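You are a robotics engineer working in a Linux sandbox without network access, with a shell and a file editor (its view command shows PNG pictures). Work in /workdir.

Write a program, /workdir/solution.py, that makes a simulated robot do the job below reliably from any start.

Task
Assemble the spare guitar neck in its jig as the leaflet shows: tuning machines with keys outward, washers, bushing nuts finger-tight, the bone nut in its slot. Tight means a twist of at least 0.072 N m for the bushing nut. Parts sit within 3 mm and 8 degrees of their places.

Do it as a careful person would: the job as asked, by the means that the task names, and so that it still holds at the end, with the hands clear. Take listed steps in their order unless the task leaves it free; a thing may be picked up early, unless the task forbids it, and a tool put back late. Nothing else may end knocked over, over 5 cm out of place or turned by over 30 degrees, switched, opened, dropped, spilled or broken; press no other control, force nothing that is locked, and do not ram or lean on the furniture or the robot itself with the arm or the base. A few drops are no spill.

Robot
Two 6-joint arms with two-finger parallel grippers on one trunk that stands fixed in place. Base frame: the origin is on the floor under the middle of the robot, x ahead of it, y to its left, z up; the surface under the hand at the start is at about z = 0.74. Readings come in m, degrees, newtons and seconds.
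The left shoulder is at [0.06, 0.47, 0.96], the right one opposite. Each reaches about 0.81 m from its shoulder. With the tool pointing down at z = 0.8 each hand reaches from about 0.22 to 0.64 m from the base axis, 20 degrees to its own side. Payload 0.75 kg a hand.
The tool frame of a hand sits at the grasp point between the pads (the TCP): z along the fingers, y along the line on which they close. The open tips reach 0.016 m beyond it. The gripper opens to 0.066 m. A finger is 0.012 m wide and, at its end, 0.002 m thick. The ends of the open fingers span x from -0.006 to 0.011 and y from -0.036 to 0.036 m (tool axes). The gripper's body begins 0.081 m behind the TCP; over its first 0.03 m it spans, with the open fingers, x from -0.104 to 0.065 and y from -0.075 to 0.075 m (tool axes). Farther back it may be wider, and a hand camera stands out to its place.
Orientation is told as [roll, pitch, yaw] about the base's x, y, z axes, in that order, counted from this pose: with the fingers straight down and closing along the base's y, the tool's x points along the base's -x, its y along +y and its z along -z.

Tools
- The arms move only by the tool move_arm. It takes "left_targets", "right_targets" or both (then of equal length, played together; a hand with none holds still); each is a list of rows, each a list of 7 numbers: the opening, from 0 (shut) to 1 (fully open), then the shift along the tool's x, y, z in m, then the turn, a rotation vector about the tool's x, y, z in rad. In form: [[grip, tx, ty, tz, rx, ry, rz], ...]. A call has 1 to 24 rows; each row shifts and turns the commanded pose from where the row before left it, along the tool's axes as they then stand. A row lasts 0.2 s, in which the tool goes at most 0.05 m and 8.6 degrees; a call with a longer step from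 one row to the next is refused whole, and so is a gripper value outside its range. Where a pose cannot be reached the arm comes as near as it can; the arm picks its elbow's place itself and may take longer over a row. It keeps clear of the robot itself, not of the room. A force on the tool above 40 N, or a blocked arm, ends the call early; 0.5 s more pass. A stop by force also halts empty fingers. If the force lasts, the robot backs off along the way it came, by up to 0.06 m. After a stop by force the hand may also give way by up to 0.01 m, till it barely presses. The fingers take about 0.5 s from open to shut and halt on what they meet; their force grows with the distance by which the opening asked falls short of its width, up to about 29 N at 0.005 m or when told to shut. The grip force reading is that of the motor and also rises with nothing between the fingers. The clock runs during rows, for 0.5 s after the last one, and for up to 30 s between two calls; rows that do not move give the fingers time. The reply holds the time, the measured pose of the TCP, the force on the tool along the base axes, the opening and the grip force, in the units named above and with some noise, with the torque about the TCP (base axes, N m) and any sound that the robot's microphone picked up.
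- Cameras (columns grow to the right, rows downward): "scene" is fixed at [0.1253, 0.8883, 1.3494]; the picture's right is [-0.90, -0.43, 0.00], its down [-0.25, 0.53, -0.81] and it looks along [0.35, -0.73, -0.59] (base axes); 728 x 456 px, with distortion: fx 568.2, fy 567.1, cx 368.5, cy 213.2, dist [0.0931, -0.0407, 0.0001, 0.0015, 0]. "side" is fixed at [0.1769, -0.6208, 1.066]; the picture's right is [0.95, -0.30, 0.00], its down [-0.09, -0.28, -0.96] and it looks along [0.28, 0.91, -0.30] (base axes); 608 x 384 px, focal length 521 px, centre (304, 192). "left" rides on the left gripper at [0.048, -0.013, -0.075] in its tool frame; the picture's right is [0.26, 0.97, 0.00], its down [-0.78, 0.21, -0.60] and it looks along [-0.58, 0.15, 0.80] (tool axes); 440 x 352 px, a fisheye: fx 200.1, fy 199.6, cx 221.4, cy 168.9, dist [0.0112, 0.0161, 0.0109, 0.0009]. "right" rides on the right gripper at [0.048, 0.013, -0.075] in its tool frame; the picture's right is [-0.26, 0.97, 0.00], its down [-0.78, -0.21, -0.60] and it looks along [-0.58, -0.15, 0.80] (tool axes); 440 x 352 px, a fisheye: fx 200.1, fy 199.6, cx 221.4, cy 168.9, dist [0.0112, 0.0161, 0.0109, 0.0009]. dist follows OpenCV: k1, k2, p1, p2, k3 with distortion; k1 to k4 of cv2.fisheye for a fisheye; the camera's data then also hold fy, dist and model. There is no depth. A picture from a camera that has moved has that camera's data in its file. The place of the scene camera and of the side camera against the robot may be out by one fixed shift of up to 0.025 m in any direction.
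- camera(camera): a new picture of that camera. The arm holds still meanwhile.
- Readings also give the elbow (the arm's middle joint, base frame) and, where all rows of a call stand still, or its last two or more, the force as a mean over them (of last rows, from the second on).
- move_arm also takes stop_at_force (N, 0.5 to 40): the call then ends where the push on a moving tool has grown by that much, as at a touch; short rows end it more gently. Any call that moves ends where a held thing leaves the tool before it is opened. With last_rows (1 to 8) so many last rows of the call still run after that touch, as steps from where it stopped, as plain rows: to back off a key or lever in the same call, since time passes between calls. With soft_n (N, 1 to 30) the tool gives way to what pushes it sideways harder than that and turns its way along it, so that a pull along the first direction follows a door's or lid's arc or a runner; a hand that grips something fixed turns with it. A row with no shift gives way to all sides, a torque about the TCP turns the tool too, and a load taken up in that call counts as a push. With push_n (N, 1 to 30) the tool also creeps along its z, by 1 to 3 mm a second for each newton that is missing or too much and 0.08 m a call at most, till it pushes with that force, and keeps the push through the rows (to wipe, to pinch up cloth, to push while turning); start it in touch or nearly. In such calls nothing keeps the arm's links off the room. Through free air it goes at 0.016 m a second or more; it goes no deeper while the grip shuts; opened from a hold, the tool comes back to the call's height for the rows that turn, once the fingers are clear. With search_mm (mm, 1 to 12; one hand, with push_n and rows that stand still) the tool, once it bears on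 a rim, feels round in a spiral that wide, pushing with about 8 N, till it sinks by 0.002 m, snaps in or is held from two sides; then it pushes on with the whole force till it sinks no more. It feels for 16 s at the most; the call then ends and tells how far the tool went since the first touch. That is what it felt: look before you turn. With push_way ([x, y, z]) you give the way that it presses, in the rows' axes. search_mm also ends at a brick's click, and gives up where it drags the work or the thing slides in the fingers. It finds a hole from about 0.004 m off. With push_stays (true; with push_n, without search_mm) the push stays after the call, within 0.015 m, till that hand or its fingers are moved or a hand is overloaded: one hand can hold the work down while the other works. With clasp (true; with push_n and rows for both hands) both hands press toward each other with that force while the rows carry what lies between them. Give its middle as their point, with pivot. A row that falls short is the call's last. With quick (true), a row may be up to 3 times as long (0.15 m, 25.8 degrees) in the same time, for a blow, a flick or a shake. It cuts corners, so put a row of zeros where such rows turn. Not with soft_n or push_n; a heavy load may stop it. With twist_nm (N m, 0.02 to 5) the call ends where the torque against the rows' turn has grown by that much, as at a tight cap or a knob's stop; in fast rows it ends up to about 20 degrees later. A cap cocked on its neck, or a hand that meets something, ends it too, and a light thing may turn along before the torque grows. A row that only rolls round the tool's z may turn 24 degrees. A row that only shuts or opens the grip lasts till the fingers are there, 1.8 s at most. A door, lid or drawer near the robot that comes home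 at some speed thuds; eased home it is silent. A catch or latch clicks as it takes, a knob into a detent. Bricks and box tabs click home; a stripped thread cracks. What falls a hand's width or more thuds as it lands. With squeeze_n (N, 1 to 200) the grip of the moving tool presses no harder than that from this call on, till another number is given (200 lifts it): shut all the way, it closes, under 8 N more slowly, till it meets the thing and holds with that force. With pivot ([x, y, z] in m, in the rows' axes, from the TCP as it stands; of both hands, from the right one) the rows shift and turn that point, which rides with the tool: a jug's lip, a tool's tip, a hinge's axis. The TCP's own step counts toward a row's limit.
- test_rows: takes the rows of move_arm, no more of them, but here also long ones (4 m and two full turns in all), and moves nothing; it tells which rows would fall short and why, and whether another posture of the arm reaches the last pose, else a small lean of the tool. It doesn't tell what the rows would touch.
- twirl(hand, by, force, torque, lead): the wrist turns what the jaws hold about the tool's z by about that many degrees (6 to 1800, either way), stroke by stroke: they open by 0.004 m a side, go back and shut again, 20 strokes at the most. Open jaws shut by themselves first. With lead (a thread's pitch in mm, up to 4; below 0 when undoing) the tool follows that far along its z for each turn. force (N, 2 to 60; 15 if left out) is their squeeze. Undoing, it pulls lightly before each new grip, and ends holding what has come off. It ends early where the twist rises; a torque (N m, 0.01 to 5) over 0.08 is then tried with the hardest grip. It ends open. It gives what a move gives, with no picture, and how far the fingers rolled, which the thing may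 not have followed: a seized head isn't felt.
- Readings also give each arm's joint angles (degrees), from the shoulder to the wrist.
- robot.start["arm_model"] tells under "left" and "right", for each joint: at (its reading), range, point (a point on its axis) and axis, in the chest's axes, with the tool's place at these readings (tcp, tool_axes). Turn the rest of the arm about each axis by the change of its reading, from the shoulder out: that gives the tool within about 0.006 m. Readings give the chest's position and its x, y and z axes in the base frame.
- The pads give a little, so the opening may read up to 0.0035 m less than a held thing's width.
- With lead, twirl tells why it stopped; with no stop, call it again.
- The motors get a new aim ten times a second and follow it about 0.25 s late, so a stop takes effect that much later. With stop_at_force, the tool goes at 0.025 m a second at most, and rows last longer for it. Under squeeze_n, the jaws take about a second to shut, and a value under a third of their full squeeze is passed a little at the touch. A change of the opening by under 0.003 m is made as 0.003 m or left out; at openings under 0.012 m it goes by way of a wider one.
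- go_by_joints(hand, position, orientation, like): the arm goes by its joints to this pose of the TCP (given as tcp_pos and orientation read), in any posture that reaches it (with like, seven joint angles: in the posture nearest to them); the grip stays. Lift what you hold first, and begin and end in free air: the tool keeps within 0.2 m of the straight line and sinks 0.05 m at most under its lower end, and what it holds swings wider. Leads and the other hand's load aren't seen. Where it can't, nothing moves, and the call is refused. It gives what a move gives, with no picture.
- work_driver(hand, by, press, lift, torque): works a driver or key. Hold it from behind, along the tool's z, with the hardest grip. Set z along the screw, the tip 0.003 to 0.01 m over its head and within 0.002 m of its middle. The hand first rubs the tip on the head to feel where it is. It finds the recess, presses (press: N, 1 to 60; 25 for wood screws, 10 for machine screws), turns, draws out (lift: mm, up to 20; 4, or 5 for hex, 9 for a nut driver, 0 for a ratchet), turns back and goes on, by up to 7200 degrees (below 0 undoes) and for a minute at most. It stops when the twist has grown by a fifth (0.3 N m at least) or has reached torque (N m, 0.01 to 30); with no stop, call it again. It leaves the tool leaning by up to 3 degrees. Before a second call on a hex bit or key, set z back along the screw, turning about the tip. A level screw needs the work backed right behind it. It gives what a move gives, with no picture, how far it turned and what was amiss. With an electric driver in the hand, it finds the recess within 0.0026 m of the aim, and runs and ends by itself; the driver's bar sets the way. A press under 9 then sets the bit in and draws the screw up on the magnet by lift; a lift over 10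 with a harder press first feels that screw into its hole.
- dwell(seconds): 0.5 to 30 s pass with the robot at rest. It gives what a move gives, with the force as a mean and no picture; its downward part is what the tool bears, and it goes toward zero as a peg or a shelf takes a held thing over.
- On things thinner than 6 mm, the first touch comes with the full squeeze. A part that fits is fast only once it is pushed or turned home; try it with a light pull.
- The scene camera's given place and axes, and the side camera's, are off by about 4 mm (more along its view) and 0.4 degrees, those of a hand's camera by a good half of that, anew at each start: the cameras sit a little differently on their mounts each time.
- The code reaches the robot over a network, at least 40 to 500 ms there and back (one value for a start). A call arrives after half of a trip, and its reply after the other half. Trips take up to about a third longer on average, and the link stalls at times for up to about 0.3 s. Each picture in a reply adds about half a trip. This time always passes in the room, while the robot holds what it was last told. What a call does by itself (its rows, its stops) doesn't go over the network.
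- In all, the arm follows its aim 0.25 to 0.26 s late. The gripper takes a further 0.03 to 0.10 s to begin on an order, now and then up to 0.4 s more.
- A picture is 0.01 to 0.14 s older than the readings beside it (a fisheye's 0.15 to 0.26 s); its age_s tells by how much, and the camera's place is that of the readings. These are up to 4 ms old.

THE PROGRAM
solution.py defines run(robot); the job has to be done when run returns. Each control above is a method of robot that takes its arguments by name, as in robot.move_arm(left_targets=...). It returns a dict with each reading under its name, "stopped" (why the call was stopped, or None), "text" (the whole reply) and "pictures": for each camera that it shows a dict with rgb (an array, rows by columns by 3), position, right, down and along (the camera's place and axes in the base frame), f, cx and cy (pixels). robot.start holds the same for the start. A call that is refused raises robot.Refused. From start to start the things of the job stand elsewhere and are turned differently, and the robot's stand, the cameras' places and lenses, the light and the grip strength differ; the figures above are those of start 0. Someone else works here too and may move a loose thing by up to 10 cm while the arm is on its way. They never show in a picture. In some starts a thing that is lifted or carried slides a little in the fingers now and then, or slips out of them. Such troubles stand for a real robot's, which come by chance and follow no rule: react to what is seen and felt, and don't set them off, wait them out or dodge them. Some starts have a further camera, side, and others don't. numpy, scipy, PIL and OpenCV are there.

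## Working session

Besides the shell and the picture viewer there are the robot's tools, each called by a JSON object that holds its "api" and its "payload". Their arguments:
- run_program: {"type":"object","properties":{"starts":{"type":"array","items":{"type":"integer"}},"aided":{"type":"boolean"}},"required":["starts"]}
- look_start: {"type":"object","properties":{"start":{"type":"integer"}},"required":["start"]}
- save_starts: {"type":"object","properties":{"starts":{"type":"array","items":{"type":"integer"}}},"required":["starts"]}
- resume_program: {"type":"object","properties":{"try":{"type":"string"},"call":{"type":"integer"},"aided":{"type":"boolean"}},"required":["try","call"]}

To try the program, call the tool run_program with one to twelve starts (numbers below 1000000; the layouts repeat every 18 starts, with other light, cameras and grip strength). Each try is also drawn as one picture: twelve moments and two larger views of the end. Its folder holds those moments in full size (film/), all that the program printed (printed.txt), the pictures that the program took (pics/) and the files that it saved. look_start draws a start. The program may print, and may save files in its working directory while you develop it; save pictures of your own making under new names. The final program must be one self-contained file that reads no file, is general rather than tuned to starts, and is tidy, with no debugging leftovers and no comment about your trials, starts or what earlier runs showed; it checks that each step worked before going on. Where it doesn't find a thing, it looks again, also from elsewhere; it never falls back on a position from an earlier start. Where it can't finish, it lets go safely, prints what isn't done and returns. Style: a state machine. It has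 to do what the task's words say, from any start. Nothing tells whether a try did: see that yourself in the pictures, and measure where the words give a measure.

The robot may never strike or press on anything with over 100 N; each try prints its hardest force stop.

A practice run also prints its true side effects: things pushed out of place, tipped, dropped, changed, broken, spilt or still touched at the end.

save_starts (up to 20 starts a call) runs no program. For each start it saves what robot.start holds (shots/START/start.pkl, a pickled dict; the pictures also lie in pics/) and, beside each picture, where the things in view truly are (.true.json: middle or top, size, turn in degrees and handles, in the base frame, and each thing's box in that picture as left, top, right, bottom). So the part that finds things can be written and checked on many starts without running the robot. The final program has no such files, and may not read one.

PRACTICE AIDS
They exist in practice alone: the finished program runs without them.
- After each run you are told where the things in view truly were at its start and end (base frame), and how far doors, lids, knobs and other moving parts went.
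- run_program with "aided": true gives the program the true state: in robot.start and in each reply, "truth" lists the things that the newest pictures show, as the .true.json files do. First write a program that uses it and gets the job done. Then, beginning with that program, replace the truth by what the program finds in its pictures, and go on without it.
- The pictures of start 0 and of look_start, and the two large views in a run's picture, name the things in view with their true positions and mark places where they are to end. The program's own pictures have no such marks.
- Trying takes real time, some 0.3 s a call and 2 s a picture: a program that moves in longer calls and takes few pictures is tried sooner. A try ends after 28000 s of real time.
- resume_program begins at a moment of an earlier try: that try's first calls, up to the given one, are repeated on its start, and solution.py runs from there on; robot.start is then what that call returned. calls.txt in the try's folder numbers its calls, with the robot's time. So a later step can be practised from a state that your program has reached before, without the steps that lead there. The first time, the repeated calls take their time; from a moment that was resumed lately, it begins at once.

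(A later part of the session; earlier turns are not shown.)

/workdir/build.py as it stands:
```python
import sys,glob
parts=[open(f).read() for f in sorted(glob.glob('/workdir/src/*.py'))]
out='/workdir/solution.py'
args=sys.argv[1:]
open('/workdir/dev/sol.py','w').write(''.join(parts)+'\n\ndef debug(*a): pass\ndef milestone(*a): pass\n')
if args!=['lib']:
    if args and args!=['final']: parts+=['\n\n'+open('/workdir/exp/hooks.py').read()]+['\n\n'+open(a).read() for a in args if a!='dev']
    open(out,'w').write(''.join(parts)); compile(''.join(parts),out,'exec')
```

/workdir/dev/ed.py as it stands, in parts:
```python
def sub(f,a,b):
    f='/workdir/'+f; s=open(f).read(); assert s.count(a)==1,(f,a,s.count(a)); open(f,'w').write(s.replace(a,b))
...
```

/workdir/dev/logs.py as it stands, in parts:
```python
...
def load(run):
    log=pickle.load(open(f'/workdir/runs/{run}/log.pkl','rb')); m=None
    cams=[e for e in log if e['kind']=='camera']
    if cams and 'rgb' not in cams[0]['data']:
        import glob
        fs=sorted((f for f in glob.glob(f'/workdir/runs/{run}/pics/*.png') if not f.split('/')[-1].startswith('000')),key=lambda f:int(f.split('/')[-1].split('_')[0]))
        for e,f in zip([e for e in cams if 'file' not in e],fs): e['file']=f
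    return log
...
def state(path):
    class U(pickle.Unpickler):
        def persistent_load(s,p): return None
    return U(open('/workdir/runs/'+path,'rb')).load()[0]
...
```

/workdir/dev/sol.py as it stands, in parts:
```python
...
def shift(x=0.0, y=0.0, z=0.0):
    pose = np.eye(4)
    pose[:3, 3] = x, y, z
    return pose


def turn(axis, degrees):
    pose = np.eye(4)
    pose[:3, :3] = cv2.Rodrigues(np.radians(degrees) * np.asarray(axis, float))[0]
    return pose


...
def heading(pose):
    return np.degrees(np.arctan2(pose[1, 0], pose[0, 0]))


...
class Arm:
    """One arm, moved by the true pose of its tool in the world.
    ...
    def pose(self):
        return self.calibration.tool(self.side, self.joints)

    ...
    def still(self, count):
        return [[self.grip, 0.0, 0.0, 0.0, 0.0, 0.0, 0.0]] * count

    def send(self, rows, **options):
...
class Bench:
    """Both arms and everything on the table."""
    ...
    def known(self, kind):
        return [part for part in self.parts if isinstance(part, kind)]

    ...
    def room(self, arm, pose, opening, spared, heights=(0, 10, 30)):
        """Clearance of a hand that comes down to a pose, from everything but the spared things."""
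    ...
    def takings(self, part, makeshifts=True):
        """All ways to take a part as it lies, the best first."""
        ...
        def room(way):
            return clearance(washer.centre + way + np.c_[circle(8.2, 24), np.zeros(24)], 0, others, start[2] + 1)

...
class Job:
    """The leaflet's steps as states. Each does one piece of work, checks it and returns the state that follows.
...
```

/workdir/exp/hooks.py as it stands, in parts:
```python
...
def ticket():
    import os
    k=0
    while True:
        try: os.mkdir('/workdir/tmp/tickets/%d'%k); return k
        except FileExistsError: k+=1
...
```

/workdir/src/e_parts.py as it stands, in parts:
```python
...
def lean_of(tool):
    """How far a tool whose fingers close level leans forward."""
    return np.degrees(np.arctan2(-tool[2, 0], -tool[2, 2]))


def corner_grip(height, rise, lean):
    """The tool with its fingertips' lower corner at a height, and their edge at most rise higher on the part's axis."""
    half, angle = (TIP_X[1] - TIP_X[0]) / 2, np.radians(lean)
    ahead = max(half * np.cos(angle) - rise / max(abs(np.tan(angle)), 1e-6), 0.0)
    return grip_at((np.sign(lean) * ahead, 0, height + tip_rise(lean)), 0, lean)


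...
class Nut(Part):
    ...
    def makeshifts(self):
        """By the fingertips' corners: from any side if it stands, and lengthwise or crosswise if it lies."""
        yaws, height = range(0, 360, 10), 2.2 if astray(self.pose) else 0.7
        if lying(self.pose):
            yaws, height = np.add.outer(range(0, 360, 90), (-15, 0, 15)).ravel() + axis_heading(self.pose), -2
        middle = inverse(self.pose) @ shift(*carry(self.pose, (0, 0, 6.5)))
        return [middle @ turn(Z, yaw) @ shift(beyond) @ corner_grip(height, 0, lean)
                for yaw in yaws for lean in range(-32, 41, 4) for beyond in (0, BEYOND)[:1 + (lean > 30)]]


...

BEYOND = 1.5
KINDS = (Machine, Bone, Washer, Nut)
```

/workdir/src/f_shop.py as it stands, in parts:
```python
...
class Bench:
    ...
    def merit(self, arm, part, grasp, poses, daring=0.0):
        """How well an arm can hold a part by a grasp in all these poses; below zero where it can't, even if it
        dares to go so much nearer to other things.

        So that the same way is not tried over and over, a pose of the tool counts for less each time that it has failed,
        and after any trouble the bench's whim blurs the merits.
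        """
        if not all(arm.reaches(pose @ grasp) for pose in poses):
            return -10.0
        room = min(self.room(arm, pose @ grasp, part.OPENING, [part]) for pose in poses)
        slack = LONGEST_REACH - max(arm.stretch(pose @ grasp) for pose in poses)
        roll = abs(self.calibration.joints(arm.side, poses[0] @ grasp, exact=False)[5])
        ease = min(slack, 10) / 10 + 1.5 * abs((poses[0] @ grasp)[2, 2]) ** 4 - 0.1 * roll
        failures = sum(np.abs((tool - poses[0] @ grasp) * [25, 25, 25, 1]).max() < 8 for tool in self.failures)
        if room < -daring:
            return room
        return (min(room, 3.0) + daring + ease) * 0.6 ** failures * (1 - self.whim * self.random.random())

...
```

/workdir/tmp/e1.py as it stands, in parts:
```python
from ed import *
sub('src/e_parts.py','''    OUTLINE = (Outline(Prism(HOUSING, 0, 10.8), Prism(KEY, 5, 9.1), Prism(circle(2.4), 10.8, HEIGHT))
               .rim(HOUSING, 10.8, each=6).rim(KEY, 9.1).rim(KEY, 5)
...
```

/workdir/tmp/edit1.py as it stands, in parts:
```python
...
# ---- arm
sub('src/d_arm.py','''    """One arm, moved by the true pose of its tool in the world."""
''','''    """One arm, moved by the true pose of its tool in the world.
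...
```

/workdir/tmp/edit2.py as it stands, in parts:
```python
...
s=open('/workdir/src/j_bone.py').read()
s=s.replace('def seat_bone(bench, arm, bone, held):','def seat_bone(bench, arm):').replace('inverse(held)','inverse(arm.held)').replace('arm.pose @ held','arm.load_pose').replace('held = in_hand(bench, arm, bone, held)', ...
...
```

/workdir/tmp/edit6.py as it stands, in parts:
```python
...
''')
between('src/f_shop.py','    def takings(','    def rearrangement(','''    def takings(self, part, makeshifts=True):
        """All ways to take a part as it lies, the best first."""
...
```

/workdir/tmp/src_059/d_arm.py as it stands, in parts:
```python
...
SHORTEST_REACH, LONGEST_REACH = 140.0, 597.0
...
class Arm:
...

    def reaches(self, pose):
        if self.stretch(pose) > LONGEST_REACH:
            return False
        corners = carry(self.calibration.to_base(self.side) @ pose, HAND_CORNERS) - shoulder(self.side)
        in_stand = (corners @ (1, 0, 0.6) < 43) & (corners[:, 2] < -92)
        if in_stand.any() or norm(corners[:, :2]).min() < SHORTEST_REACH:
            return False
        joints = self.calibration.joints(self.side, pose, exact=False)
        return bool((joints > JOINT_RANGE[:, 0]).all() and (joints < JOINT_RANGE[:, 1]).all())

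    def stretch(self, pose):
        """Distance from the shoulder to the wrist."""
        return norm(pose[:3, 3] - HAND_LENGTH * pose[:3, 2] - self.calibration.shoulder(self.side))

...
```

```bash
cd /workdir && cat > tmp/e.py <<'E'
from ed import *
sub('src/e_parts.py',"""        return [middle @ turn(Z, yaw) @ shift(beyond) @ corner_grip(height, 0, lean)
                for yaw in yaws for lean in range(-32, 41, 4) for beyond in (0, BEYOND)[:1 + (lean > 30)]]
""","""        return [middle @ turn(Z, yaw) @ shift(max(lean - 20, 0) / 10) @ corner_grip(height, 0, lean)
                for yaw in yaws for lean in range(-32, 45, 4)]
""")
sub('src/e_parts.py',"BEYOND = 1.5\nKINDS = (","KINDS = (")
E
dev/py tmp/e.py; python3 build.py lib; cat > tmp/c6.py <<'E'
from logs import *
import time
log=load('060_start55'); print([(j['range']) for j in log[0]['reply']['arm_model']['left']['joints']] if 'joints' in log[0]['reply']['arm_model']['left'] else log[0]['reply']['arm_model']['left'])
for run in ('060_start1/state_64.pkl','060_start55/state_63.pkl'):
  try: b=state(run).bench
  except Exception as e: print(e); continue
  nut=[p for p in b.known(Nut) if abs(p.pose[1,3]-22)<3][0]
  for x,y in ((64.5,22.5),(63.8,22.5),(60,22.5),(68,22.5),(64,40),(63,58),(58,0)):
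    nut.pose[:2,3]=x,y; t=time.time(); W=b.takings(nut); out=[]
    for m,a,g in W[:5]:
        T=nut.pose@g; out.append((a.side[0],round(np.degrees(np.arctan2(T[1,2],T[0,2]))),round(lean_of(T)),round(float(m),2),round(float(b.room(a,T,18,[nut])),1)))
    print(x,y,round(time.time()-t,1),out)
E
ls runs/060_start55/state*; dev/py tmp/c6.py
```

```text
runs/060_start55/state_20.pkl
runs/060_start55/state_64.pkl
{'at': [25.78, 0.35, 0.0, 95.84, 0.08, 84.97, 25.67], 'range': [[-175.0, 175.0], [-104.0, 70.0], [0.0, 0.0], [2.0, 178.0], [-175.0, 175.0], [-105.0, 126.0], [-175.0, 175.0]], 'point': [[0.06, 0.47, -0.048], [0.06, 0.47, 0.0], [0.06, 0.47, 0.0], [0.1153, 0.4433, 0.2996], [0.2943, 0.3568, 0.2781], [0.3838, 0.3136, 0.2673], [0.3819, 0.3144, 0.1626]], 'axis': [[0.0, 0.0, -1.0], [0.435, 0.9005, 0.0], [0.0, 0.0, 0.0], [0.435, 0.9005, 0.0], [-0.8952, 0.4324, 0.1077], [0.4348, 0.9005, -0.0015], [0.0188, -0.0074, 0.9998]], 'slides': [False, False, False, False, False, False, False], 'tcp': [0.3801, 0.3151, 0.0676], 'tool_axes': [[-0.9998, 0.001, 0.018], [0.0011, 1.0, 0.0074], [-0.018, 0.0074, -0.9998]]}
64.5 22.5 0.1 [('l', -30, 40, 1.58, -0.3), ('r', 20, 40, 1.55, -0.3), ('r', 30, 40, 1.54, -0.4)]
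63.8 22.5 0.1 [('r', 20, 40, 1.55, -0.3), ('l', -30, 40, 1.32, -0.8), ('r', 30, 40, 1.31, -0.8), ('r', 30, 36, 1.27, -0.9)]
60 22.5 0.1 []
68 22.5 0.1 []
64 40 0.2 [('l', -20, 36, 2.48, 1.1), ('l', -30, 36, 1.79, -0.1), ('l', -20, 40, 1.56, -0.3), ('l', -30, 40, 1.44, -0.6), ('l', -20, -32, 1.02, -1.2)]
63 58 0.2 [('l', -20, 32, 2.95, 1.7), ('l', -20, 36, 2.48, 1.1), ('l', -10, 36, 2.47, 1.1), ('l', -40, 28, 2.07, 0.0), ('l', -30, 28, 2.05, 0.1)]
58 0 0.2 [('r', 20, 32, 1.37, -0.9), ('r', 30, 32, 1.36, -1.0), ('r', 10, 36, 1.14, -1.1)]
[Errno 2] No such file or directory: '/workdir/runs/060_start55/state_63.pkl'
```

```bash
cd /workdir && cat > exp/corr.py <<'E'
import time as _time
_t0=_time.time()
_k=ticket(); _side=('left','left','right')[_k%3]; _soft=_k//3%2
_mer=Bench.merit
def _merit(s,arm,part,grasp,poses,daring=0.0):
    m=_mer(s,arm,part,grasp,poses,daring)
    return m*(0.5 if daring and arm.side!=_side and m>0 else 1)
Bench.merit=_merit
_so=Arm.set_opening
def _so2(s,opening,**o):
    if opening==0 and _soft: _so(s,0,squeeze_n=5); s.send(s.still(4))
    else: _so(s,opening,**o)
Arm.set_opening=_so2
print('variant',_soft,_side)
def STOP(job):
    b=job.bench
    return job.bench.robot.n>70 and job.state==job.machines or _time.time()-_t0>8*60
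Job.left_to_do=lambda s:[]
E
rm -rf tmp/tickets; mkdir -p tmp/tickets; python3 build.py exp/corr.py
```

```text
(no output)
```

{"api": "run_program", "payload": {"starts": [1,19,37,55,73,91,109,127,145,163,181,199], "aided": true}}

```text
start 1: the program ran to its end; ended at 181 s after 104 calls; force stops 0; side effects: none; picture: runs/061_start1/film.png
truly, at the start (base frame, m): guitar neck middle [0.633, 0.215, 0.775], turned -90.0 degrees; tuning machine middle [0.374, 0.491, 0.76], turned -99.0 degrees; washer middle [0.407, 0.128, 0.749], turned -88.0 degrees; tuning machine middle [0.338, 0.353, 0.76], turned 160.0 degrees; washer middle [0.382, 0.087, 0.749], turned -95.0 degrees; tuning machine middle [0.407, 0.416, 0.76], turned 86.0 degrees; washer middle [0.376, 0.044, 0.749], turned -96.0 degrees; tuning machine middle [0.398, 0.328, 0.76], turned -163.0 degrees; washer middle [0.372, -0.011, 0.749], turned -92.0 degrees; tuning machine middle [0.366, 0.255, 0.76], turned -134.0 degrees; washer middle [0.417, -0.026, 0.749], turned -90.0 degrees; tuning machine middle [0.461, 0.479, 0.76], turned -169.0 degrees; washer middle [0.377, -0.071, 0.749], turned -81.0 degrees; bone nut middle [0.383, -0.103, 0.76], turned -90.0 degrees; bushing nut middle [0.458, 0.282, 0.746], turned 149.0 degrees; bushing nut middle [0.58, 0.096, 0.746], turned -104.0 degrees
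truly, at the end (base frame, m): guitar neck middle [0.634, 0.216, 0.775], turned -90.0 degrees; tuning machine middle [0.374, 0.491, 0.76], turned -99.0 degrees; washer middle [0.407, 0.128, 0.749], turned -88.0 degrees; tuning machine middle [0.338, 0.353, 0.76], turned 160.0 degrees; washer middle [0.382, 0.087, 0.749], turned -95.0 degrees; tuning machine middle [0.407, 0.416, 0.76], turned 86.0 degrees; washer middle [0.376, 0.044, 0.749], turned -96.0 degrees; tuning machine middle [0.398, 0.328, 0.76], turned -163.0 degrees; washer middle [0.372, -0.011, 0.749], turned -92.0 degrees; tuning machine middle [0.366, 0.255, 0.76], turned -134.0 degrees; washer middle [0.417, -0.026, 0.749], turned -90.0 degrees; tuning machine middle [0.461, 0.479, 0.76], turned -169.0 degrees; washer middle [0.377, -0.071, 0.749], turned -81.0 degrees; bone nut middle [0.383, -0.103, 0.76], turned -90.0 degrees; bushing nut middle [0.458, 0.282, 0.746], turned 149.0 degrees; bushing nut middle [0.58, 0.096, 0.746], turned -104.0 degrees
variant 0 right

start 19: the program ran to its end; ended at 195 s after 105 calls; force stops 0; side effects: none; picture: runs/061_start19/film.png
truly, at the start (base frame, m): guitar neck middle [0.633, 0.215, 0.775], turned -90.0 degrees; tuning machine middle [0.374, 0.491, 0.76], turned -99.0 degrees; washer middle [0.407, 0.128, 0.749], turned -88.0 degrees; tuning machine middle [0.338, 0.353, 0.76], turned 160.0 degrees; washer middle [0.382, 0.087, 0.749], turned -95.0 degrees; tuning machine middle [0.407, 0.416, 0.76], turned 86.0 degrees; washer middle [0.376, 0.044, 0.749], turned -96.0 degrees; tuning machine middle [0.398, 0.328, 0.76], turned -163.0 degrees; washer middle [0.372, -0.011, 0.749], turned -92.0 degrees;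 tuning machine middle [0.366, 0.255, 0.76], turned -134.0 degrees; washer middle [0.417, -0.026, 0.749], turned -90.0 degrees; tuning machine middle [0.461, 0.479, 0.76], turned -169.0 degrees; washer middle [0.377, -0.071, 0.749], turned -81.0 degrees; bone nut middle [0.383, -0.103, 0.76], turned -90.0 degrees; bushing nut middle [0.458, 0.282, 0.746], turned 149.0 degrees; bushing nut middle [0.58, 0.096, 0.746], turned -104.0 degrees
truly, at the end (base frame, m): guitar neck middle [0.634, 0.215, 0.775], turned -90.0 degrees; tuning machine middle [0.374, 0.491, 0.76], turned -99.0 degrees; tuning machine middle [0.338, 0.353, 0.76], turned 160.0 degrees; washer middle [0.382, 0.087, 0.749], turned -95.0 degrees; tuning machine middle [0.407, 0.416, 0.76], turned 86.0 degrees; washer middle [0.376, 0.044, 0.749], turned -96.0 degrees; tuning machine middle [0.398, 0.328, 0.76], turned -163.0 degrees; washer middle [0.372, -0.011, 0.749], turned -92.0 degrees; tuning machine middle [0.366, 0.255, 0.76], turned -134.0 degrees; washer middle [0.417, -0.026, 0.749], turned -90.0 degrees; tuning machine middle [0.461, 0.479, 0.76], turned -169.0 degrees; washer middle [0.377, -0.071, 0.749], turned -81.0 degrees; bone nut middle [0.383, -0.103, 0.76], turned -90.0 degrees; bushing nut middle [0.458, 0.282, 0.746], turned 149.0 degrees; bushing nut middle [0.58, 0.096, 0.746], turned -104.0 degrees; bushing nut middle [0.372, 0.201, 0.746], turned -28.0 degrees
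variant 1 left
machines: the fingers have missed a bushing nut

start 37: the program ran to its end; ended at 158 s after 95 calls; force stops 0; side effects: none; picture: runs/061_start37/film.png
truly, at the start (base frame, m): guitar neck middle [0.633, 0.215, 0.775], turned -90.0 degrees; tuning machine middle [0.374, 0.491, 0.76], turned -99.0 degrees; washer middle [0.407, 0.128, 0.749], turned -88.0 degrees; tuning machine middle [0.338, 0.353, 0.76], turned 160.0 degrees; washer middle [0.382, 0.087, 0.749], turned -95.0 degrees; tuning machine middle [0.407, 0.416, 0.76], turned 86.0 degrees; washer middle [0.376, 0.044, 0.749], turned -96.0 degrees; tuning machine middle [0.398, 0.328, 0.76], turned -163.0 degrees; washer middle [0.372, -0.011, 0.749], turned -92.0 degrees; tuning machine middle [0.366, 0.255, 0.76], turned -134.0 degrees; washer middle [0.417, -0.026, 0.749], turned -90.0 degrees; tuning machine middle [0.461, 0.479, 0.76], turned -169.0 degrees; washer middle [0.377, -0.071, 0.749], turned -81.0 degrees; bone nut middle [0.383, -0.103, 0.76], turned -90.0 degrees; bushing nut middle [0.458, 0.282, 0.746], turned 149.0 degrees; bushing nut middle [0.58, 0.096, 0.746], turned -104.0 degrees
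truly, at the end (base frame, m): guitar neck middle [0.634, 0.214, 0.775], turned -90.0 degrees; tuning machine middle [0.374, 0.491, 0.76], turned -99.0 degrees; tuning machine middle [0.338, 0.353, 0.76], turned 160.0 degrees; washer middle [0.382, 0.087, 0.749], turned -95.0 degrees; tuning machine middle [0.407, 0.416, 0.76], turned 86.0 degrees; washer middle [0.376, 0.044, 0.749], turned -96.0 degrees; tuning machine middle [0.398, 0.328, 0.76], turned -163.0 degrees; washer middle [0.372, -0.011, 0.749], turned -92.0 degrees; tuning machine middle [0.366, 0.255, 0.76], turned -134.0 degrees; washer middle [0.417, -0.026, 0.749], turned -90.0 degrees; tuning machine middle [0.461, 0.479, 0.76], turned -169.0 degrees; washer middle [0.377, -0.071, 0.749], turned -81.0 degrees; bone nut middle [0.383, -0.103, 0.76], turned -90.0 degrees; bushing nut middle [0.458, 0.282, 0.746], turned 149.0 degrees; bushing nut middle [0.58, 0.096, 0.746], turned -104.0 degrees; bushing nut middle [0.372, 0.201, 0.746], turned -28.0 degrees
variant 0 left
machines: the fingers have missed a bushing nut

start 55: the program ran to its end; ended at 177 s after 106 calls; force stops 0; side effects: none; picture: runs/061_start55/film.png
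truly, at the start (base frame, m): guitar neck middle [0.633, 0.215, 0.775], turned -90.0 degrees; tuning machine middle [0.374, 0.491, 0.76], turned -99.0 degrees; washer middle [0.407, 0.128, 0.749], turned -88.0 degrees; tuning machine middle [0.338, 0.353, 0.76], turned 160.0 degrees; washer middle [0.382, 0.087, 0.749], turned -95.0 degrees; tuning machine middle [0.407, 0.416, 0.76], turned 86.0 degrees; washer middle [0.376, 0.044, 0.749], turned -96.0 degrees; tuning machine middle [0.398, 0.328, 0.76], turned -163.0 degrees; washer middle [0.372, -0.011, 0.749], turned -92.0 degrees; tuning machine middle [0.366, 0.255, 0.76], turned -134.0 degrees; washer middle [0.417, -0.026, 0.749], turned -90.0 degrees; tuning machine middle [0.461, 0.479, 0.76], turned -169.0 degrees; washer middle [0.377, -0.071, 0.749], turned -81.0 degrees; bone nut middle [0.383, -0.103, 0.76], turned -90.0 degrees; bushing nut middle [0.458, 0.282, 0.746], turned 149.0 degrees; bushing nut middle [0.58, 0.096, 0.746], turned -104.0 degrees
truly, at the end (base frame, m): guitar neck middle [0.634, 0.214, 0.775], turned -90.0 degrees; tuning machine middle [0.374, 0.491, 0.76], turned -99.0 degrees; washer middle [0.407, 0.128, 0.749], turned -88.0 degrees; tuning machine middle [0.338, 0.353, 0.76], turned 160.0 degrees; washer middle [0.382, 0.087, 0.749], turned -95.0 degrees; tuning machine middle [0.407, 0.416, 0.76], turned 86.0 degrees; washer middle [0.376, 0.044, 0.749], turned -96.0 degrees; tuning machine middle [0.398, 0.328, 0.76], turned -163.0 degrees; washer middle [0.372, -0.011, 0.749], turned -92.0 degrees; tuning machine middle [0.366, 0.255, 0.76], turned -134.0 degrees; washer middle [0.417, -0.026, 0.749], turned -90.0 degrees; tuning machine middle [0.461,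 0.479, 0.76], turned -169.0 degrees; washer middle [0.377, -0.071, 0.749], turned -81.0 degrees; bone nut middle [0.383, -0.103, 0.76], turned -90.0 degrees; bushing nut middle [0.458, 0.282, 0.746], turned 149.0 degrees; bushing nut middle [0.58, 0.096, 0.746], turned -104.0 degrees
variant 0 left
machines: the fingers have missed a bushing nut

start 73: the program ran to its end; ended at 169 s after 95 calls; force stops 0; side effects: none; picture: runs/061_start73/film.png
truly, at the start (base frame, m): guitar neck middle [0.633, 0.215, 0.775], turned -90.0 degrees; tuning machine middle [0.374, 0.491, 0.76], turned -99.0 degrees; washer middle [0.407, 0.128, 0.749], turned -88.0 degrees; tuning machine middle [0.338, 0.353, 0.76], turned 160.0 degrees; washer middle [0.382, 0.087, 0.749], turned -95.0 degrees; tuning machine middle [0.407, 0.416, 0.76], turned 86.0 degrees; washer middle [0.376, 0.044, 0.749], turned -96.0 degrees; tuning machine middle [0.398, 0.328, 0.76], turned -163.0 degrees; washer middle [0.372, -0.011, 0.749], turned -92.0 degrees; tuning machine middle [0.366, 0.255, 0.76], turned -134.0 degrees; washer middle [0.417, -0.026, 0.749], turned -90.0 degrees; tuning machine middle [0.461, 0.479, 0.76], turned -169.0 degrees; washer middle [0.377, -0.071, 0.749], turned -81.0 degrees; bone nut middle [0.383, -0.103, 0.76], turned -90.0 degrees; bushing nut middle [0.458, 0.282, 0.746], turned 149.0 degrees; bushing nut middle [0.58, 0.096, 0.746], turned -104.0 degrees
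truly, at the end (base frame, m): guitar neck middle [0.635, 0.215, 0.775], turned -90.0 degrees; tuning machine middle [0.374, 0.491, 0.76], turned -99.0 degrees; washer middle [0.407, 0.128, 0.749], turned -88.0 degrees; tuning machine middle [0.338, 0.353, 0.76], turned 160.0 degrees; washer middle [0.382, 0.087, 0.749], turned -95.0 degrees; tuning machine middle [0.407, 0.416, 0.76], turned 86.0 degrees; washer middle [0.376, 0.044, 0.749], turned -96.0 degrees; tuning machine middle [0.398, 0.328, 0.76], turned -163.0 degrees; washer middle [0.372, -0.011, 0.749], turned -92.0 degrees; tuning machine middle [0.366, 0.255, 0.76], turned -134.0 degrees; washer middle [0.417, -0.026, 0.749], turned -90.0 degrees; tuning machine middle [0.461, 0.479, 0.76], turned -169.0 degrees; washer middle [0.377, -0.071, 0.749], turned -81.0 degrees; bone nut middle [0.383, -0.103, 0.76], turned -90.0 degrees; bushing nut middle [0.458, 0.282, 0.746], turned 149.0 degrees; bushing nut middle [0.58, 0.096, 0.746], turned -104.0 degrees
variant 1 right

start 91: the program ran to its end; ended at 98 s after 64 calls; force stops 0; side effects: none; picture: runs/061_start91/film.png
truly, at the start (base frame, m): guitar neck middle [0.633, 0.215, 0.775], turned -90.0 degrees; tuning machine middle [0.374, 0.491, 0.76], turned -99.0 degrees; washer middle [0.407, 0.128, 0.749], turned -88.0 degrees; tuning machine middle [0.338, 0.353, 0.76], turned 160.0 degrees; washer middle [0.382, 0.087, 0.749], turned -95.0 degrees; tuning machine middle [0.407, 0.416, 0.76], turned 86.0 degrees; washer middle [0.376, 0.044, 0.749], turned -96.0 degrees; tuning machine middle [0.398, 0.328, 0.76], turned -163.0 degrees; washer middle [0.372, -0.011, 0.749], turned -92.0 degrees; tuning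 machine middle [0.366, 0.255, 0.76], turned -134.0 degrees; washer middle [0.417, -0.026, 0.749], turned -90.0 degrees; tuning machine middle [0.461, 0.479, 0.76], turned -169.0 degrees; washer middle [0.377, -0.071, 0.749], turned -81.0 degrees; bone nut middle [0.383, -0.103, 0.76], turned -90.0 degrees; bushing nut middle [0.458, 0.282, 0.746], turned 149.0 degrees; bushing nut middle [0.58, 0.096, 0.746], turned -104.0 degrees
truly, at the end (base frame, m): guitar neck middle [0.633, 0.215, 0.775], turned -90.0 degrees; tuning machine middle [0.374, 0.491, 0.76], turned -99.0 degrees; washer middle [0.407, 0.128, 0.749], turned -88.0 degrees; tuning machine middle [0.338, 0.353, 0.76], turned 160.0 degrees; washer middle [0.382, 0.087, 0.749], turned -95.0 degrees; tuning machine middle [0.407, 0.416, 0.76], turned 86.0 degrees; washer middle [0.376, 0.044, 0.749], turned -96.0 degrees; tuning machine middle [0.398, 0.328, 0.76], turned -163.0 degrees; washer middle [0.372, -0.011, 0.749], turned -92.0 degrees; tuning machine middle [0.366, 0.255, 0.76], turned -134.0 degrees; washer middle [0.417, -0.026, 0.749], turned -90.0 degrees; tuning machine middle [0.461, 0.479, 0.76], turned -169.0 degrees; washer middle [0.377, -0.071, 0.749], turned -81.0 degrees; bone nut middle [0.383, -0.103, 0.76], turned -90.0 degrees; bushing nut middle [0.458, 0.282, 0.746], turned 149.0 degrees; bushing nut middle [0.58, 0.096, 0.746], turned -104.0 degrees
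variant 0 left

start 109: the program ran to its end; ended at 179 s after 107 calls; force stops 0; side effects: none; picture: runs/061_start109/film.png
truly, at the start (base frame, m): guitar neck middle [0.633, 0.215, 0.775], turned -90.0 degrees; tuning machine middle [0.374, 0.491, 0.76], turned -99.0 degrees; washer middle [0.407, 0.128, 0.749], turned -88.0 degrees; tuning machine middle [0.338, 0.353, 0.76], turned 160.0 degrees; washer middle [0.382, 0.087, 0.749], turned -95.0 degrees; tuning machine middle [0.407, 0.416, 0.76], turned 86.0 degrees; washer middle [0.376, 0.044, 0.749], turned -96.0 degrees; tuning machine middle [0.398, 0.328, 0.76], turned -163.0 degrees; washer middle [0.372, -0.011, 0.749], turned -92.0 degrees; tuning machine middle [0.366, 0.255, 0.76], turned -134.0 degrees; washer middle [0.417, -0.026, 0.749], turned -90.0 degrees; tuning machine middle [0.461, 0.479, 0.76], turned -169.0 degrees; washer middle [0.377, -0.071, 0.749], turned -81.0 degrees; bone nut middle [0.383, -0.103, 0.76], turned -90.0 degrees; bushing nut middle [0.458, 0.282, 0.746], turned 149.0 degrees; bushing nut middle [0.58, 0.096, 0.746], turned -104.0 degrees
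truly, at the end (base frame, m): guitar neck middle [0.634, 0.215, 0.775], turned -90.0 degrees; tuning machine middle [0.374, 0.491, 0.76], turned -99.0 degrees; washer middle [0.407, 0.128, 0.749], turned -88.0 degrees; tuning machine middle [0.338, 0.353, 0.76], turned 160.0 degrees; washer middle [0.382, 0.087, 0.749], turned -95.0 degrees; tuning machine middle [0.407, 0.416, 0.76], turned 86.0 degrees; washer middle [0.376, 0.044, 0.749], turned -96.0 degrees; tuning machine middle [0.398, 0.328, 0.76], turned -163.0 degrees; washer middle [0.372, -0.011, 0.749], turned -92.0 degrees; tuning machine middle [0.366, 0.255, 0.76], turned -134.0 degrees; washer middle [0.417, -0.026, 0.749], turned -90.0 degrees; tuning machine middle [0.461, 0.479, 0.76], turned -169.0 degrees; washer middle [0.377, -0.071, 0.749], turned -81.0 degrees; bone nut middle [0.383, -0.103, 0.76], turned -90.0 degrees; bushing nut middle [0.458, 0.282, 0.746], turned 149.0 degrees; bushing nut middle [0.58, 0.096, 0.746], turned -104.0 degrees
variant 1 left
machines: the fingers have missed a bushing nut

start 127: the program ran to its end; ended at 140 s after 75 calls; force stops 0; side effects: none; picture: runs/061_start127/film.png
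truly, at the start (base frame, m): guitar neck middle [0.633, 0.215, 0.775], turned -90.0 degrees; tuning machine middle [0.374, 0.491, 0.76], turned -99.0 degrees; washer middle [0.407, 0.128, 0.749], turned -88.0 degrees; tuning machine middle [0.338, 0.353, 0.76], turned 160.0 degrees; washer middle [0.382, 0.087, 0.749], turned -95.0 degrees; tuning machine middle [0.407, 0.416, 0.76], turned 86.0 degrees; washer middle [0.376, 0.044, 0.749], turned -96.0 degrees; tuning machine middle [0.398, 0.328, 0.76], turned -163.0 degrees; washer middle [0.372, -0.011, 0.749], turned -92.0 degrees; tuning machine middle [0.366, 0.255, 0.76], turned -134.0 degrees; washer middle [0.417, -0.026, 0.749], turned -90.0 degrees; tuning machine middle [0.461, 0.479, 0.76], turned -169.0 degrees; washer middle [0.377, -0.071, 0.749], turned -81.0 degrees; bone nut middle [0.383, -0.103, 0.76], turned -90.0 degrees; bushing nut middle [0.458, 0.282, 0.746], turned 149.0 degrees; bushing nut middle [0.58, 0.096, 0.746], turned -104.0 degrees
truly, at the end (base frame, m): guitar neck middle [0.633, 0.215, 0.775], turned -90.0 degrees; tuning machine middle [0.374, 0.491, 0.76], turned -99.0 degrees; tuning machine middle [0.338, 0.353, 0.76], turned 160.0 degrees; washer middle [0.382, 0.087, 0.749], turned -95.0 degrees; tuning machine middle [0.407, 0.416, 0.76], turned 86.0 degrees; washer middle [0.376, 0.044, 0.749], turned -96.0 degrees; tuning machine middle [0.398, 0.328, 0.76], turned -163.0 degrees; washer middle [0.372, -0.011, 0.749], turned -92.0 degrees; tuning machine middle [0.366, 0.255, 0.76], turned -134.0 degrees; washer middle [0.417, -0.026, 0.749], turned -90.0 degrees; tuning machine middle [0.461, 0.479, 0.76], turned -169.0 degrees; washer middle [0.377,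 -0.071, 0.749], turned -81.0 degrees; bone nut middle [0.383, -0.103, 0.76], turned -90.0 degrees; bushing nut middle [0.458, 0.282, 0.746], turned 149.0 degrees; bushing nut middle [0.58, 0.096, 0.746], turned -104.0 degrees; bushing nut middle [0.372, 0.201, 0.746], turned -28.0 degrees
variant 0 right
machines: a bushing nut is not where it was

start 145: the program ran to its end; ended at 109 s after 64 calls; force stops 0; side effects: none; picture: runs/061_start145/film.png
truly, at the start (base frame, m): guitar neck middle [0.633, 0.215, 0.775], turned -90.0 degrees; tuning machine middle [0.374, 0.491, 0.76], turned -99.0 degrees; washer middle [0.407, 0.128, 0.749], turned -88.0 degrees; tuning machine middle [0.338, 0.353, 0.76], turned 160.0 degrees; washer middle [0.382, 0.087, 0.749], turned -95.0 degrees; tuning machine middle [0.407, 0.416, 0.76], turned 86.0 degrees; washer middle [0.376, 0.044, 0.749], turned -96.0 degrees; tuning machine middle [0.398, 0.328, 0.76], turned -163.0 degrees; washer middle [0.372, -0.011, 0.749], turned -92.0 degrees; tuning machine middle [0.366, 0.255, 0.76], turned -134.0 degrees; washer middle [0.417, -0.026, 0.749], turned -90.0 degrees; tuning machine middle [0.461, 0.479, 0.76], turned -169.0 degrees; washer middle [0.377, -0.071, 0.749], turned -81.0 degrees; bone nut middle [0.383, -0.103, 0.76], turned -90.0 degrees; bushing nut middle [0.458, 0.282, 0.746], turned 149.0 degrees; bushing nut middle [0.58, 0.096, 0.746], turned -104.0 degrees
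truly, at the end (base frame, m): guitar neck middle [0.633, 0.215, 0.775], turned -90.0 degrees; tuning machine middle [0.374, 0.491, 0.76], turned -99.0 degrees; tuning machine middle [0.338, 0.353, 0.76], turned 160.0 degrees; washer middle [0.382, 0.087, 0.749], turned -95.0 degrees; tuning machine middle [0.407, 0.416, 0.76], turned 86.0 degrees; washer middle [0.376, 0.044, 0.749], turned -96.0 degrees; tuning machine middle [0.398, 0.328, 0.76], turned -163.0 degrees; washer middle [0.372, -0.011, 0.749], turned -92.0 degrees; tuning machine middle [0.366, 0.255, 0.76], turned -134.0 degrees; washer middle [0.417, -0.026, 0.749], turned -90.0 degrees; tuning machine middle [0.461, 0.479, 0.76], turned -169.0 degrees; washer middle [0.377, -0.071, 0.749], turned -81.0 degrees; bone nut middle [0.383, -0.103, 0.76], turned -90.0 degrees; bushing nut middle [0.458, 0.282, 0.746], turned 149.0 degrees; bushing nut middle [0.58, 0.096, 0.746], turned -104.0 degrees; bushing nut middle [0.372, 0.201, 0.746], turned -28.0 degrees
variant 1 right

start 163: the program ran to its end; ended at 195 s after 110 calls; force stops 0; side effects: none; picture: runs/061_start163/film.png
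truly, at the start (base frame, m): guitar neck middle [0.633, 0.215, 0.775], turned -90.0 degrees; tuning machine middle [0.374, 0.491, 0.76], turned -99.0 degrees; washer middle [0.407, 0.128, 0.749], turned -88.0 degrees; tuning machine middle [0.338, 0.353, 0.76], turned 160.0 degrees; washer middle [0.382, 0.087, 0.749], turned -95.0 degrees; tuning machine middle [0.407, 0.416, 0.76], turned 86.0 degrees; washer middle [0.376, 0.044, 0.749], turned -96.0 degrees; tuning machine middle [0.398, 0.328, 0.76], turned -163.0 degrees; washer middle [0.372, -0.011, 0.749], turned -92.0 degrees; tuning machine middle [0.366, 0.255, 0.76], turned -134.0 degrees; washer middle [0.417, -0.026, 0.749], turned -90.0 degrees; tuning machine middle [0.461, 0.479, 0.76], turned -169.0 degrees; washer middle [0.377, -0.071, 0.749], turned -81.0 degrees; bone nut middle [0.383, -0.103, 0.76], turned -90.0 degrees; bushing nut middle [0.458, 0.282, 0.746], turned 149.0 degrees; bushing nut middle [0.58, 0.096, 0.746], turned -104.0 degrees
truly, at the end (base frame, m): guitar neck middle [0.635, 0.214, 0.775], turned -90.0 degrees; tuning machine middle [0.374, 0.491, 0.76], turned -99.0 degrees; tuning machine middle [0.338, 0.353, 0.76], turned 160.0 degrees; washer middle [0.382, 0.087, 0.749], turned -95.0 degrees; tuning machine middle [0.407, 0.416, 0.76], turned 86.0 degrees; washer middle [0.376, 0.044, 0.749], turned -96.0 degrees; tuning machine middle [0.398, 0.328, 0.76], turned -163.0 degrees; washer middle [0.372, -0.011, 0.749], turned -92.0 degrees; tuning machine middle [0.366, 0.255, 0.76], turned -134.0 degrees; washer middle [0.417, -0.026, 0.749], turned -90.0 degrees; tuning machine middle [0.461, 0.479, 0.76], turned -169.0 degrees; washer middle [0.377,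 -0.071, 0.749], turned -81.0 degrees; bone nut middle [0.383, -0.103, 0.76], turned -90.0 degrees; bushing nut middle [0.458, 0.282, 0.746], turned 149.0 degrees; bushing nut middle [0.58, 0.096, 0.746], turned -104.0 degrees; bushing nut middle [0.372, 0.201, 0.746], turned -28.0 degrees
variant 0 left
machines: the fingers have missed a bushing nut

start 181: the program ran to its end; ended at 171 s after 96 calls; force stops 0; side effects: none; picture: runs/061_start181/film.png
truly, at the start (base frame, m): guitar neck middle [0.633, 0.215, 0.775], turned -90.0 degrees; tuning machine middle [0.374, 0.491, 0.76], turned -99.0 degrees; washer middle [0.407, 0.128, 0.749], turned -88.0 degrees; tuning machine middle [0.338, 0.353, 0.76], turned 160.0 degrees; washer middle [0.382, 0.087, 0.749], turned -95.0 degrees; tuning machine middle [0.407, 0.416, 0.76], turned 86.0 degrees; washer middle [0.376, 0.044, 0.749], turned -96.0 degrees; tuning machine middle [0.398, 0.328, 0.76], turned -163.0 degrees; washer middle [0.372, -0.011, 0.749], turned -92.0 degrees; tuning machine middle [0.366, 0.255, 0.76], turned -134.0 degrees; washer middle [0.417, -0.026, 0.749], turned -90.0 degrees; tuning machine middle [0.461, 0.479, 0.76], turned -169.0 degrees; washer middle [0.377, -0.071, 0.749], turned -81.0 degrees; bone nut middle [0.383, -0.103, 0.76], turned -90.0 degrees; bushing nut middle [0.458, 0.282, 0.746], turned 149.0 degrees; bushing nut middle [0.58, 0.096, 0.746], turned -104.0 degrees
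truly, at the end (base frame, m): guitar neck middle [0.634, 0.215, 0.775], turned -90.0 degrees; tuning machine middle [0.374, 0.491, 0.76], turned -99.0 degrees; washer middle [0.407, 0.128, 0.749], turned -88.0 degrees; tuning machine middle [0.338, 0.353, 0.76], turned 160.0 degrees; washer middle [0.382, 0.087, 0.749], turned -95.0 degrees; tuning machine middle [0.407, 0.416, 0.76], turned 86.0 degrees; washer middle [0.376, 0.044, 0.749], turned -96.0 degrees; tuning machine middle [0.398, 0.328, 0.76], turned -163.0 degrees; washer middle [0.372, -0.011, 0.749], turned -92.0 degrees; tuning machine middle [0.366, 0.255, 0.76], turned -134.0 degrees; washer middle [0.417, -0.026, 0.749], turned -90.0 degrees; tuning machine middle [0.461, 0.479, 0.76], turned -169.0 degrees; washer middle [0.377, -0.071, 0.749], turned -81.0 degrees; bone nut middle [0.383, -0.103, 0.76], turned -90.0 degrees; bushing nut middle [0.458, 0.282, 0.746], turned 149.0 degrees; bushing nut middle [0.58, 0.096, 0.746], turned -104.0 degrees
variant 1 left
machines: the fingers have missed a bushing nut

start 199: the program ran to its end; ended at 177 s after 90 calls; force stops 0; side effects: none; picture: runs/061_start199/film.png
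truly, at the start (base frame, m): guitar neck middle [0.633, 0.215, 0.775], turned -90.0 degrees; tuning machine middle [0.374, 0.491, 0.76], turned -99.0 degrees; washer middle [0.407, 0.128, 0.749], turned -88.0 degrees; tuning machine middle [0.338, 0.353, 0.76], turned 160.0 degrees; washer middle [0.382, 0.087, 0.749], turned -95.0 degrees; tuning machine middle [0.407, 0.416, 0.76], turned 86.0 degrees; washer middle [0.376, 0.044, 0.749], turned -96.0 degrees; tuning machine middle [0.398, 0.328, 0.76], turned -163.0 degrees; washer middle [0.372, -0.011, 0.749], turned -92.0 degrees; tuning machine middle [0.366, 0.255, 0.76], turned -134.0 degrees; washer middle [0.417, -0.026, 0.749], turned -90.0 degrees; tuning machine middle [0.461, 0.479, 0.76], turned -169.0 degrees; washer middle [0.377, -0.071, 0.749], turned -81.0 degrees; bone nut middle [0.383, -0.103, 0.76], turned -90.0 degrees; bushing nut middle [0.458, 0.282, 0.746], turned 149.0 degrees; bushing nut middle [0.58, 0.096, 0.746], turned -104.0 degrees
truly, at the end (base frame, m): guitar neck middle [0.634, 0.215, 0.775], turned -90.0 degrees; tuning machine middle [0.374, 0.491, 0.76], turned -99.0 degrees; washer middle [0.407, 0.128, 0.749], turned -88.0 degrees; tuning machine middle [0.338, 0.353, 0.76], turned 160.0 degrees; washer middle [0.382, 0.087, 0.749], turned -95.0 degrees; tuning machine middle [0.407, 0.416, 0.76], turned 86.0 degrees; washer middle [0.376, 0.044, 0.749], turned -96.0 degrees; tuning machine middle [0.398, 0.328, 0.76], turned -163.0 degrees; washer middle [0.372, -0.011, 0.749], turned -92.0 degrees; tuning machine middle [0.366, 0.255, 0.76], turned -134.0 degrees; washer middle [0.417, -0.026, 0.749], turned -90.0 degrees; tuning machine middle [0.461,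 0.479, 0.76], turned -169.0 degrees; washer middle [0.377, -0.071, 0.749], turned -81.0 degrees; bone nut middle [0.383, -0.103, 0.76], turned -90.0 degrees; bushing nut middle [0.458, 0.282, 0.746], turned 149.0 degrees; bushing nut middle [0.58, 0.096, 0.746], turned -104.0 degrees
variant 1 left
machines: the fingers have missed a bushing nut
```

```bash
cd /workdir; for s in 1 19 37 55 73 91 109 127 145 163 181 199; do echo "== $s $(grep variant runs/061_start$s/printed.txt) $(awk '$1>63' runs/061_start$s/debug.txt | grep -e landed -e picked -e TROUBLE -e 'put down' -e fetch -e 'found bush'| tail -n +2| cut -c1-70 | grep -v '^6[34] found' | sed 's/fetch aside bushing nut//' | tr '\n' '|')"; done
```

```text
== 1 variant 0 right 64  [64.3 22.4 -0. ] 0 right 40 [-66.  92.] 40|92 landed [ 0.4 -0.4  0.5]|93 picked [ 0.4  0.1 -0.2] 11.0|102 put down [-64.4  91.4  -0.5] 0 [ 1.6 -0.7 -0.5]|
== 19 variant 1 left 64  [64.5 22.5  0. ] 0 left 40 [-66.  92.] 40|91 landed [ 0.  -0.5  1.1]|93 picked [ 0.1 -0.8  0.2] 0.0|94 TROUBLE machines Trouble('the fingers have missed a bushing nut')|105 found bushing nut [73.7 37.4  5.2] 90 97|
== 37 variant 0 left 64  [64.  22.7 -0. ] 0 left 40 [-66.  92.] 40|93 landed [-0.1 -0.8  1. ]|94 picked [-0.8  1.3 -0.4] 0.0|95 TROUBLE machines Trouble('the fingers have missed a bushing nut')|
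== 55 variant 0 left 64  [64.2 22.7 -0. ] 0 left 40 [-66.  92.] 40|93 landed [ 0.2 -1.5  1.5]|94 picked [2.  0.1 0.2] 0.0|95 TROUBLE machines Trouble('the fingers have missed a bushing nut')|106 found bushing nut [61.1 31.2  5.2] 90 102|
== 73 variant 1 right 68 found bushing nut [ 62.4 121.8   0. ] 0 142|68 found bushing nut [-91.8 190.6  -0. ] 0 138|68 found bushing nut [-145.2  225.9   -0. ] 0 130|68 found bushing nut [-58.9 307.8  -0. ] 0 125|68 found bushing nut [64.3 22.7  0. ] 0 104|68  [64.3 22.7  0. ] 0 right 40 [-66.  92.] 40|82 landed [0.2 0.8 0.6]|84 picked [ 1.3 -0.6 -0.3] 11.6|93 put down [-64.4  92.9  -0. ] 0 [1.6 0.8 0. ]|
== 91 variant 0 left 
== 109 variant 1 left 64  [64.5 22.7  0. ] 0 left 40 [-66.  92.] 40|93 landed [-0.4 -1.4  1.2]|95 picked [0.6 1.2 0. ] 0.0|96 TROUBLE machines Trouble('the fingers have missed a bushing nut')|107 found bushing nut [64.7 32.5  5.2] 90 100|
== 127 variant 0 right 64  [64.4 22.6  0. ] 0 right 40 [-66.  92.] 40|66 TROUBLE machines Trouble('a bushing nut is not where it was')|75 found bushing nut [58.5 -7.1 -0. ] 0 111|
== 145 variant 1 right 
== 163 variant 0 left 68 found bushing nut [ 62.5 121.4   0. ] 0 128|68 found bushing nut [-145.7  226.3    0. ] 0 126|68 found bushing nut [-91.9 190.8   0. ] 0 122|68 found bushing nut [-59. 308.   0.] 0 111|68 found bushing nut [64.5 22.8  0. ] 0 103|68  [64.5 22.8  0. ] 0 left 40 [-66.  92.] 40|97 landed [1.5 1.9 0.5]|98 picked [ 1.6 -2.5  0.2] 4.8|99 TROUBLE machines Trouble('the fingers have missed a bushing nut')|110 found bushing nut [29.4 -1.7 27.2] 90 81|
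== 181 variant 1 left 64  [64.3 22.6 -0. ] 0 left 40 [-66.  92.] 40|93 landed [-0.2 -1.5  1.2]|95 picked [-0.6  0.8 -0.5] 0.4|96 TROUBLE machines Trouble('the fingers have missed a bushing nut')|
== 199 variant 1 left 64  [64.5 22.7  0. ] 0 left 40 [-66.  92.] 40|87 landed [ 0.3 -1.   0.7]|89 picked [ 1.7  0.6 -1.1] 0.0|90 TROUBLE machines Trouble('the fingers have missed a bushing nut')|
```

```bash
cd /workdir && cat > tmp/e.py <<'E'
from ed import *
sub('src/d_arm.py',"""    def reaches(self, pose):
        if self.stretch(pose) > LONGEST_REACH:
""","""    def reaches(self, pose, strain=0.0):
        if self.stretch(pose) > LONGEST_REACH + strain:
""")
sub('src/f_shop.py',"""        if not all(arm.reaches(pose @ grasp) for pose in poses):
            return -10.0""","""        if not all(arm.reaches(pose @ grasp, 2 * daring) for pose in poses):
            return -10.0""")
sub('src/f_shop.py',"dares to go so much nearer to other things.","dares to go so much nearer to other things and to stretch a little farther.")
sub('src/e_parts.py',"yaws, height = range(0, 360, 10), 2.2 if","yaws, height = np.add.outer(self.TURNS, range(-20, 21, 10)).ravel() + heading(self.pose), 2.2 if")
E
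dev/py tmp/e.py; grep -n "def makeshifts" -A9 src/e_parts.py | tail -11; python3 build.py lib; sed -i 's/^log=load.*$//; s/state_63/state_64/' tmp/c6.py; dev/py tmp/c6.py
```

```text
--
310:    def makeshifts(self):
311-        """By the fingertips' corners: from any side if it stands, and lengthwise or crosswise if it lies."""
312-        yaws, height = np.add.outer(self.TURNS, range(-20, 21, 10)).ravel() + heading(self.pose), 2.2 if astray(self.pose) else 0.7
313-        if lying(self.pose):
314-            yaws, height = np.add.outer(range(0, 360, 90), (-15, 0, 15)).ravel() + axis_heading(self.pose), -2
315-        middle = inverse(self.pose) @ shift(*carry(self.pose, (0, 0, 6.5)))
316-        return [middle @ turn(Z, yaw) @ shift(max(lean - 20, 0) / 10) @ corner_grip(height, 0, lean)
317-                for yaw in yaws for lean in range(-32, 45, 4)]
318-
319-
64.5 22.5 0.2 [('l', -22, 40, 1.56, -0.3)]
63.8 22.5 0.2 [('l', -22, 40, 1.56, -0.3)]
60 22.5 0.2 []
68 22.5 0.1 []
64 40 0.1 [('l', -22, 36, 2.48, 1.1), ('l', -22, 40, 1.56, -0.3), ('l', -12, 40, 1.55, -0.3)]
63 58 0.2 [('l', -12, 32, 3.25, 2.4), ('l', -22, 32, 2.66, 1.2), ('l', -2, 40, 2.59, 1.4), ('l', -12, 36, 2.47, 1.1), ('l', -22, 36, 2.21, 0.6)]
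58 0 0.2 [('r', 8, 36, 1.46, -0.5), ('r', 18, 32, 1.36, -0.9), ('r', 8, 40, 1.09, -1.1)]
64.5 22.5 0.1 [('l', -30, 40, 1.45, -0.6), ('r', 30, 40, 1.35, -0.7)]
63.8 22.5 0.1 [('r', 30, 40, 1.34, -0.7), ('l', -30, 40, 1.3, -0.8)]
60 22.5 0.2 []
68 22.5 0.1 []
64 40 0.2 [('l', -20, 36, 2.48, 1.1), ('l', -30, 36, 1.57, -0.5), ('l', -20, 40, 1.56, -0.3), ('l', -10, 40, 1.55, -0.3), ('l', -30, 40, 1.42, -0.6)]
63 58 0.2 [('l', -20, 32, 2.92, 1.6), ('l', 50, 32, 2.8, -3.4), ('l', -10, 36, 2.47, 1.1), ('l', -20, 36, 2.47, 1.0), ('l', -30, 28, 2.06, 0.1)]
58 0 0.2 [('r', 30, 32, 1.38, -0.9), ('r', 10, 36, 1.18, -1.1)]
```

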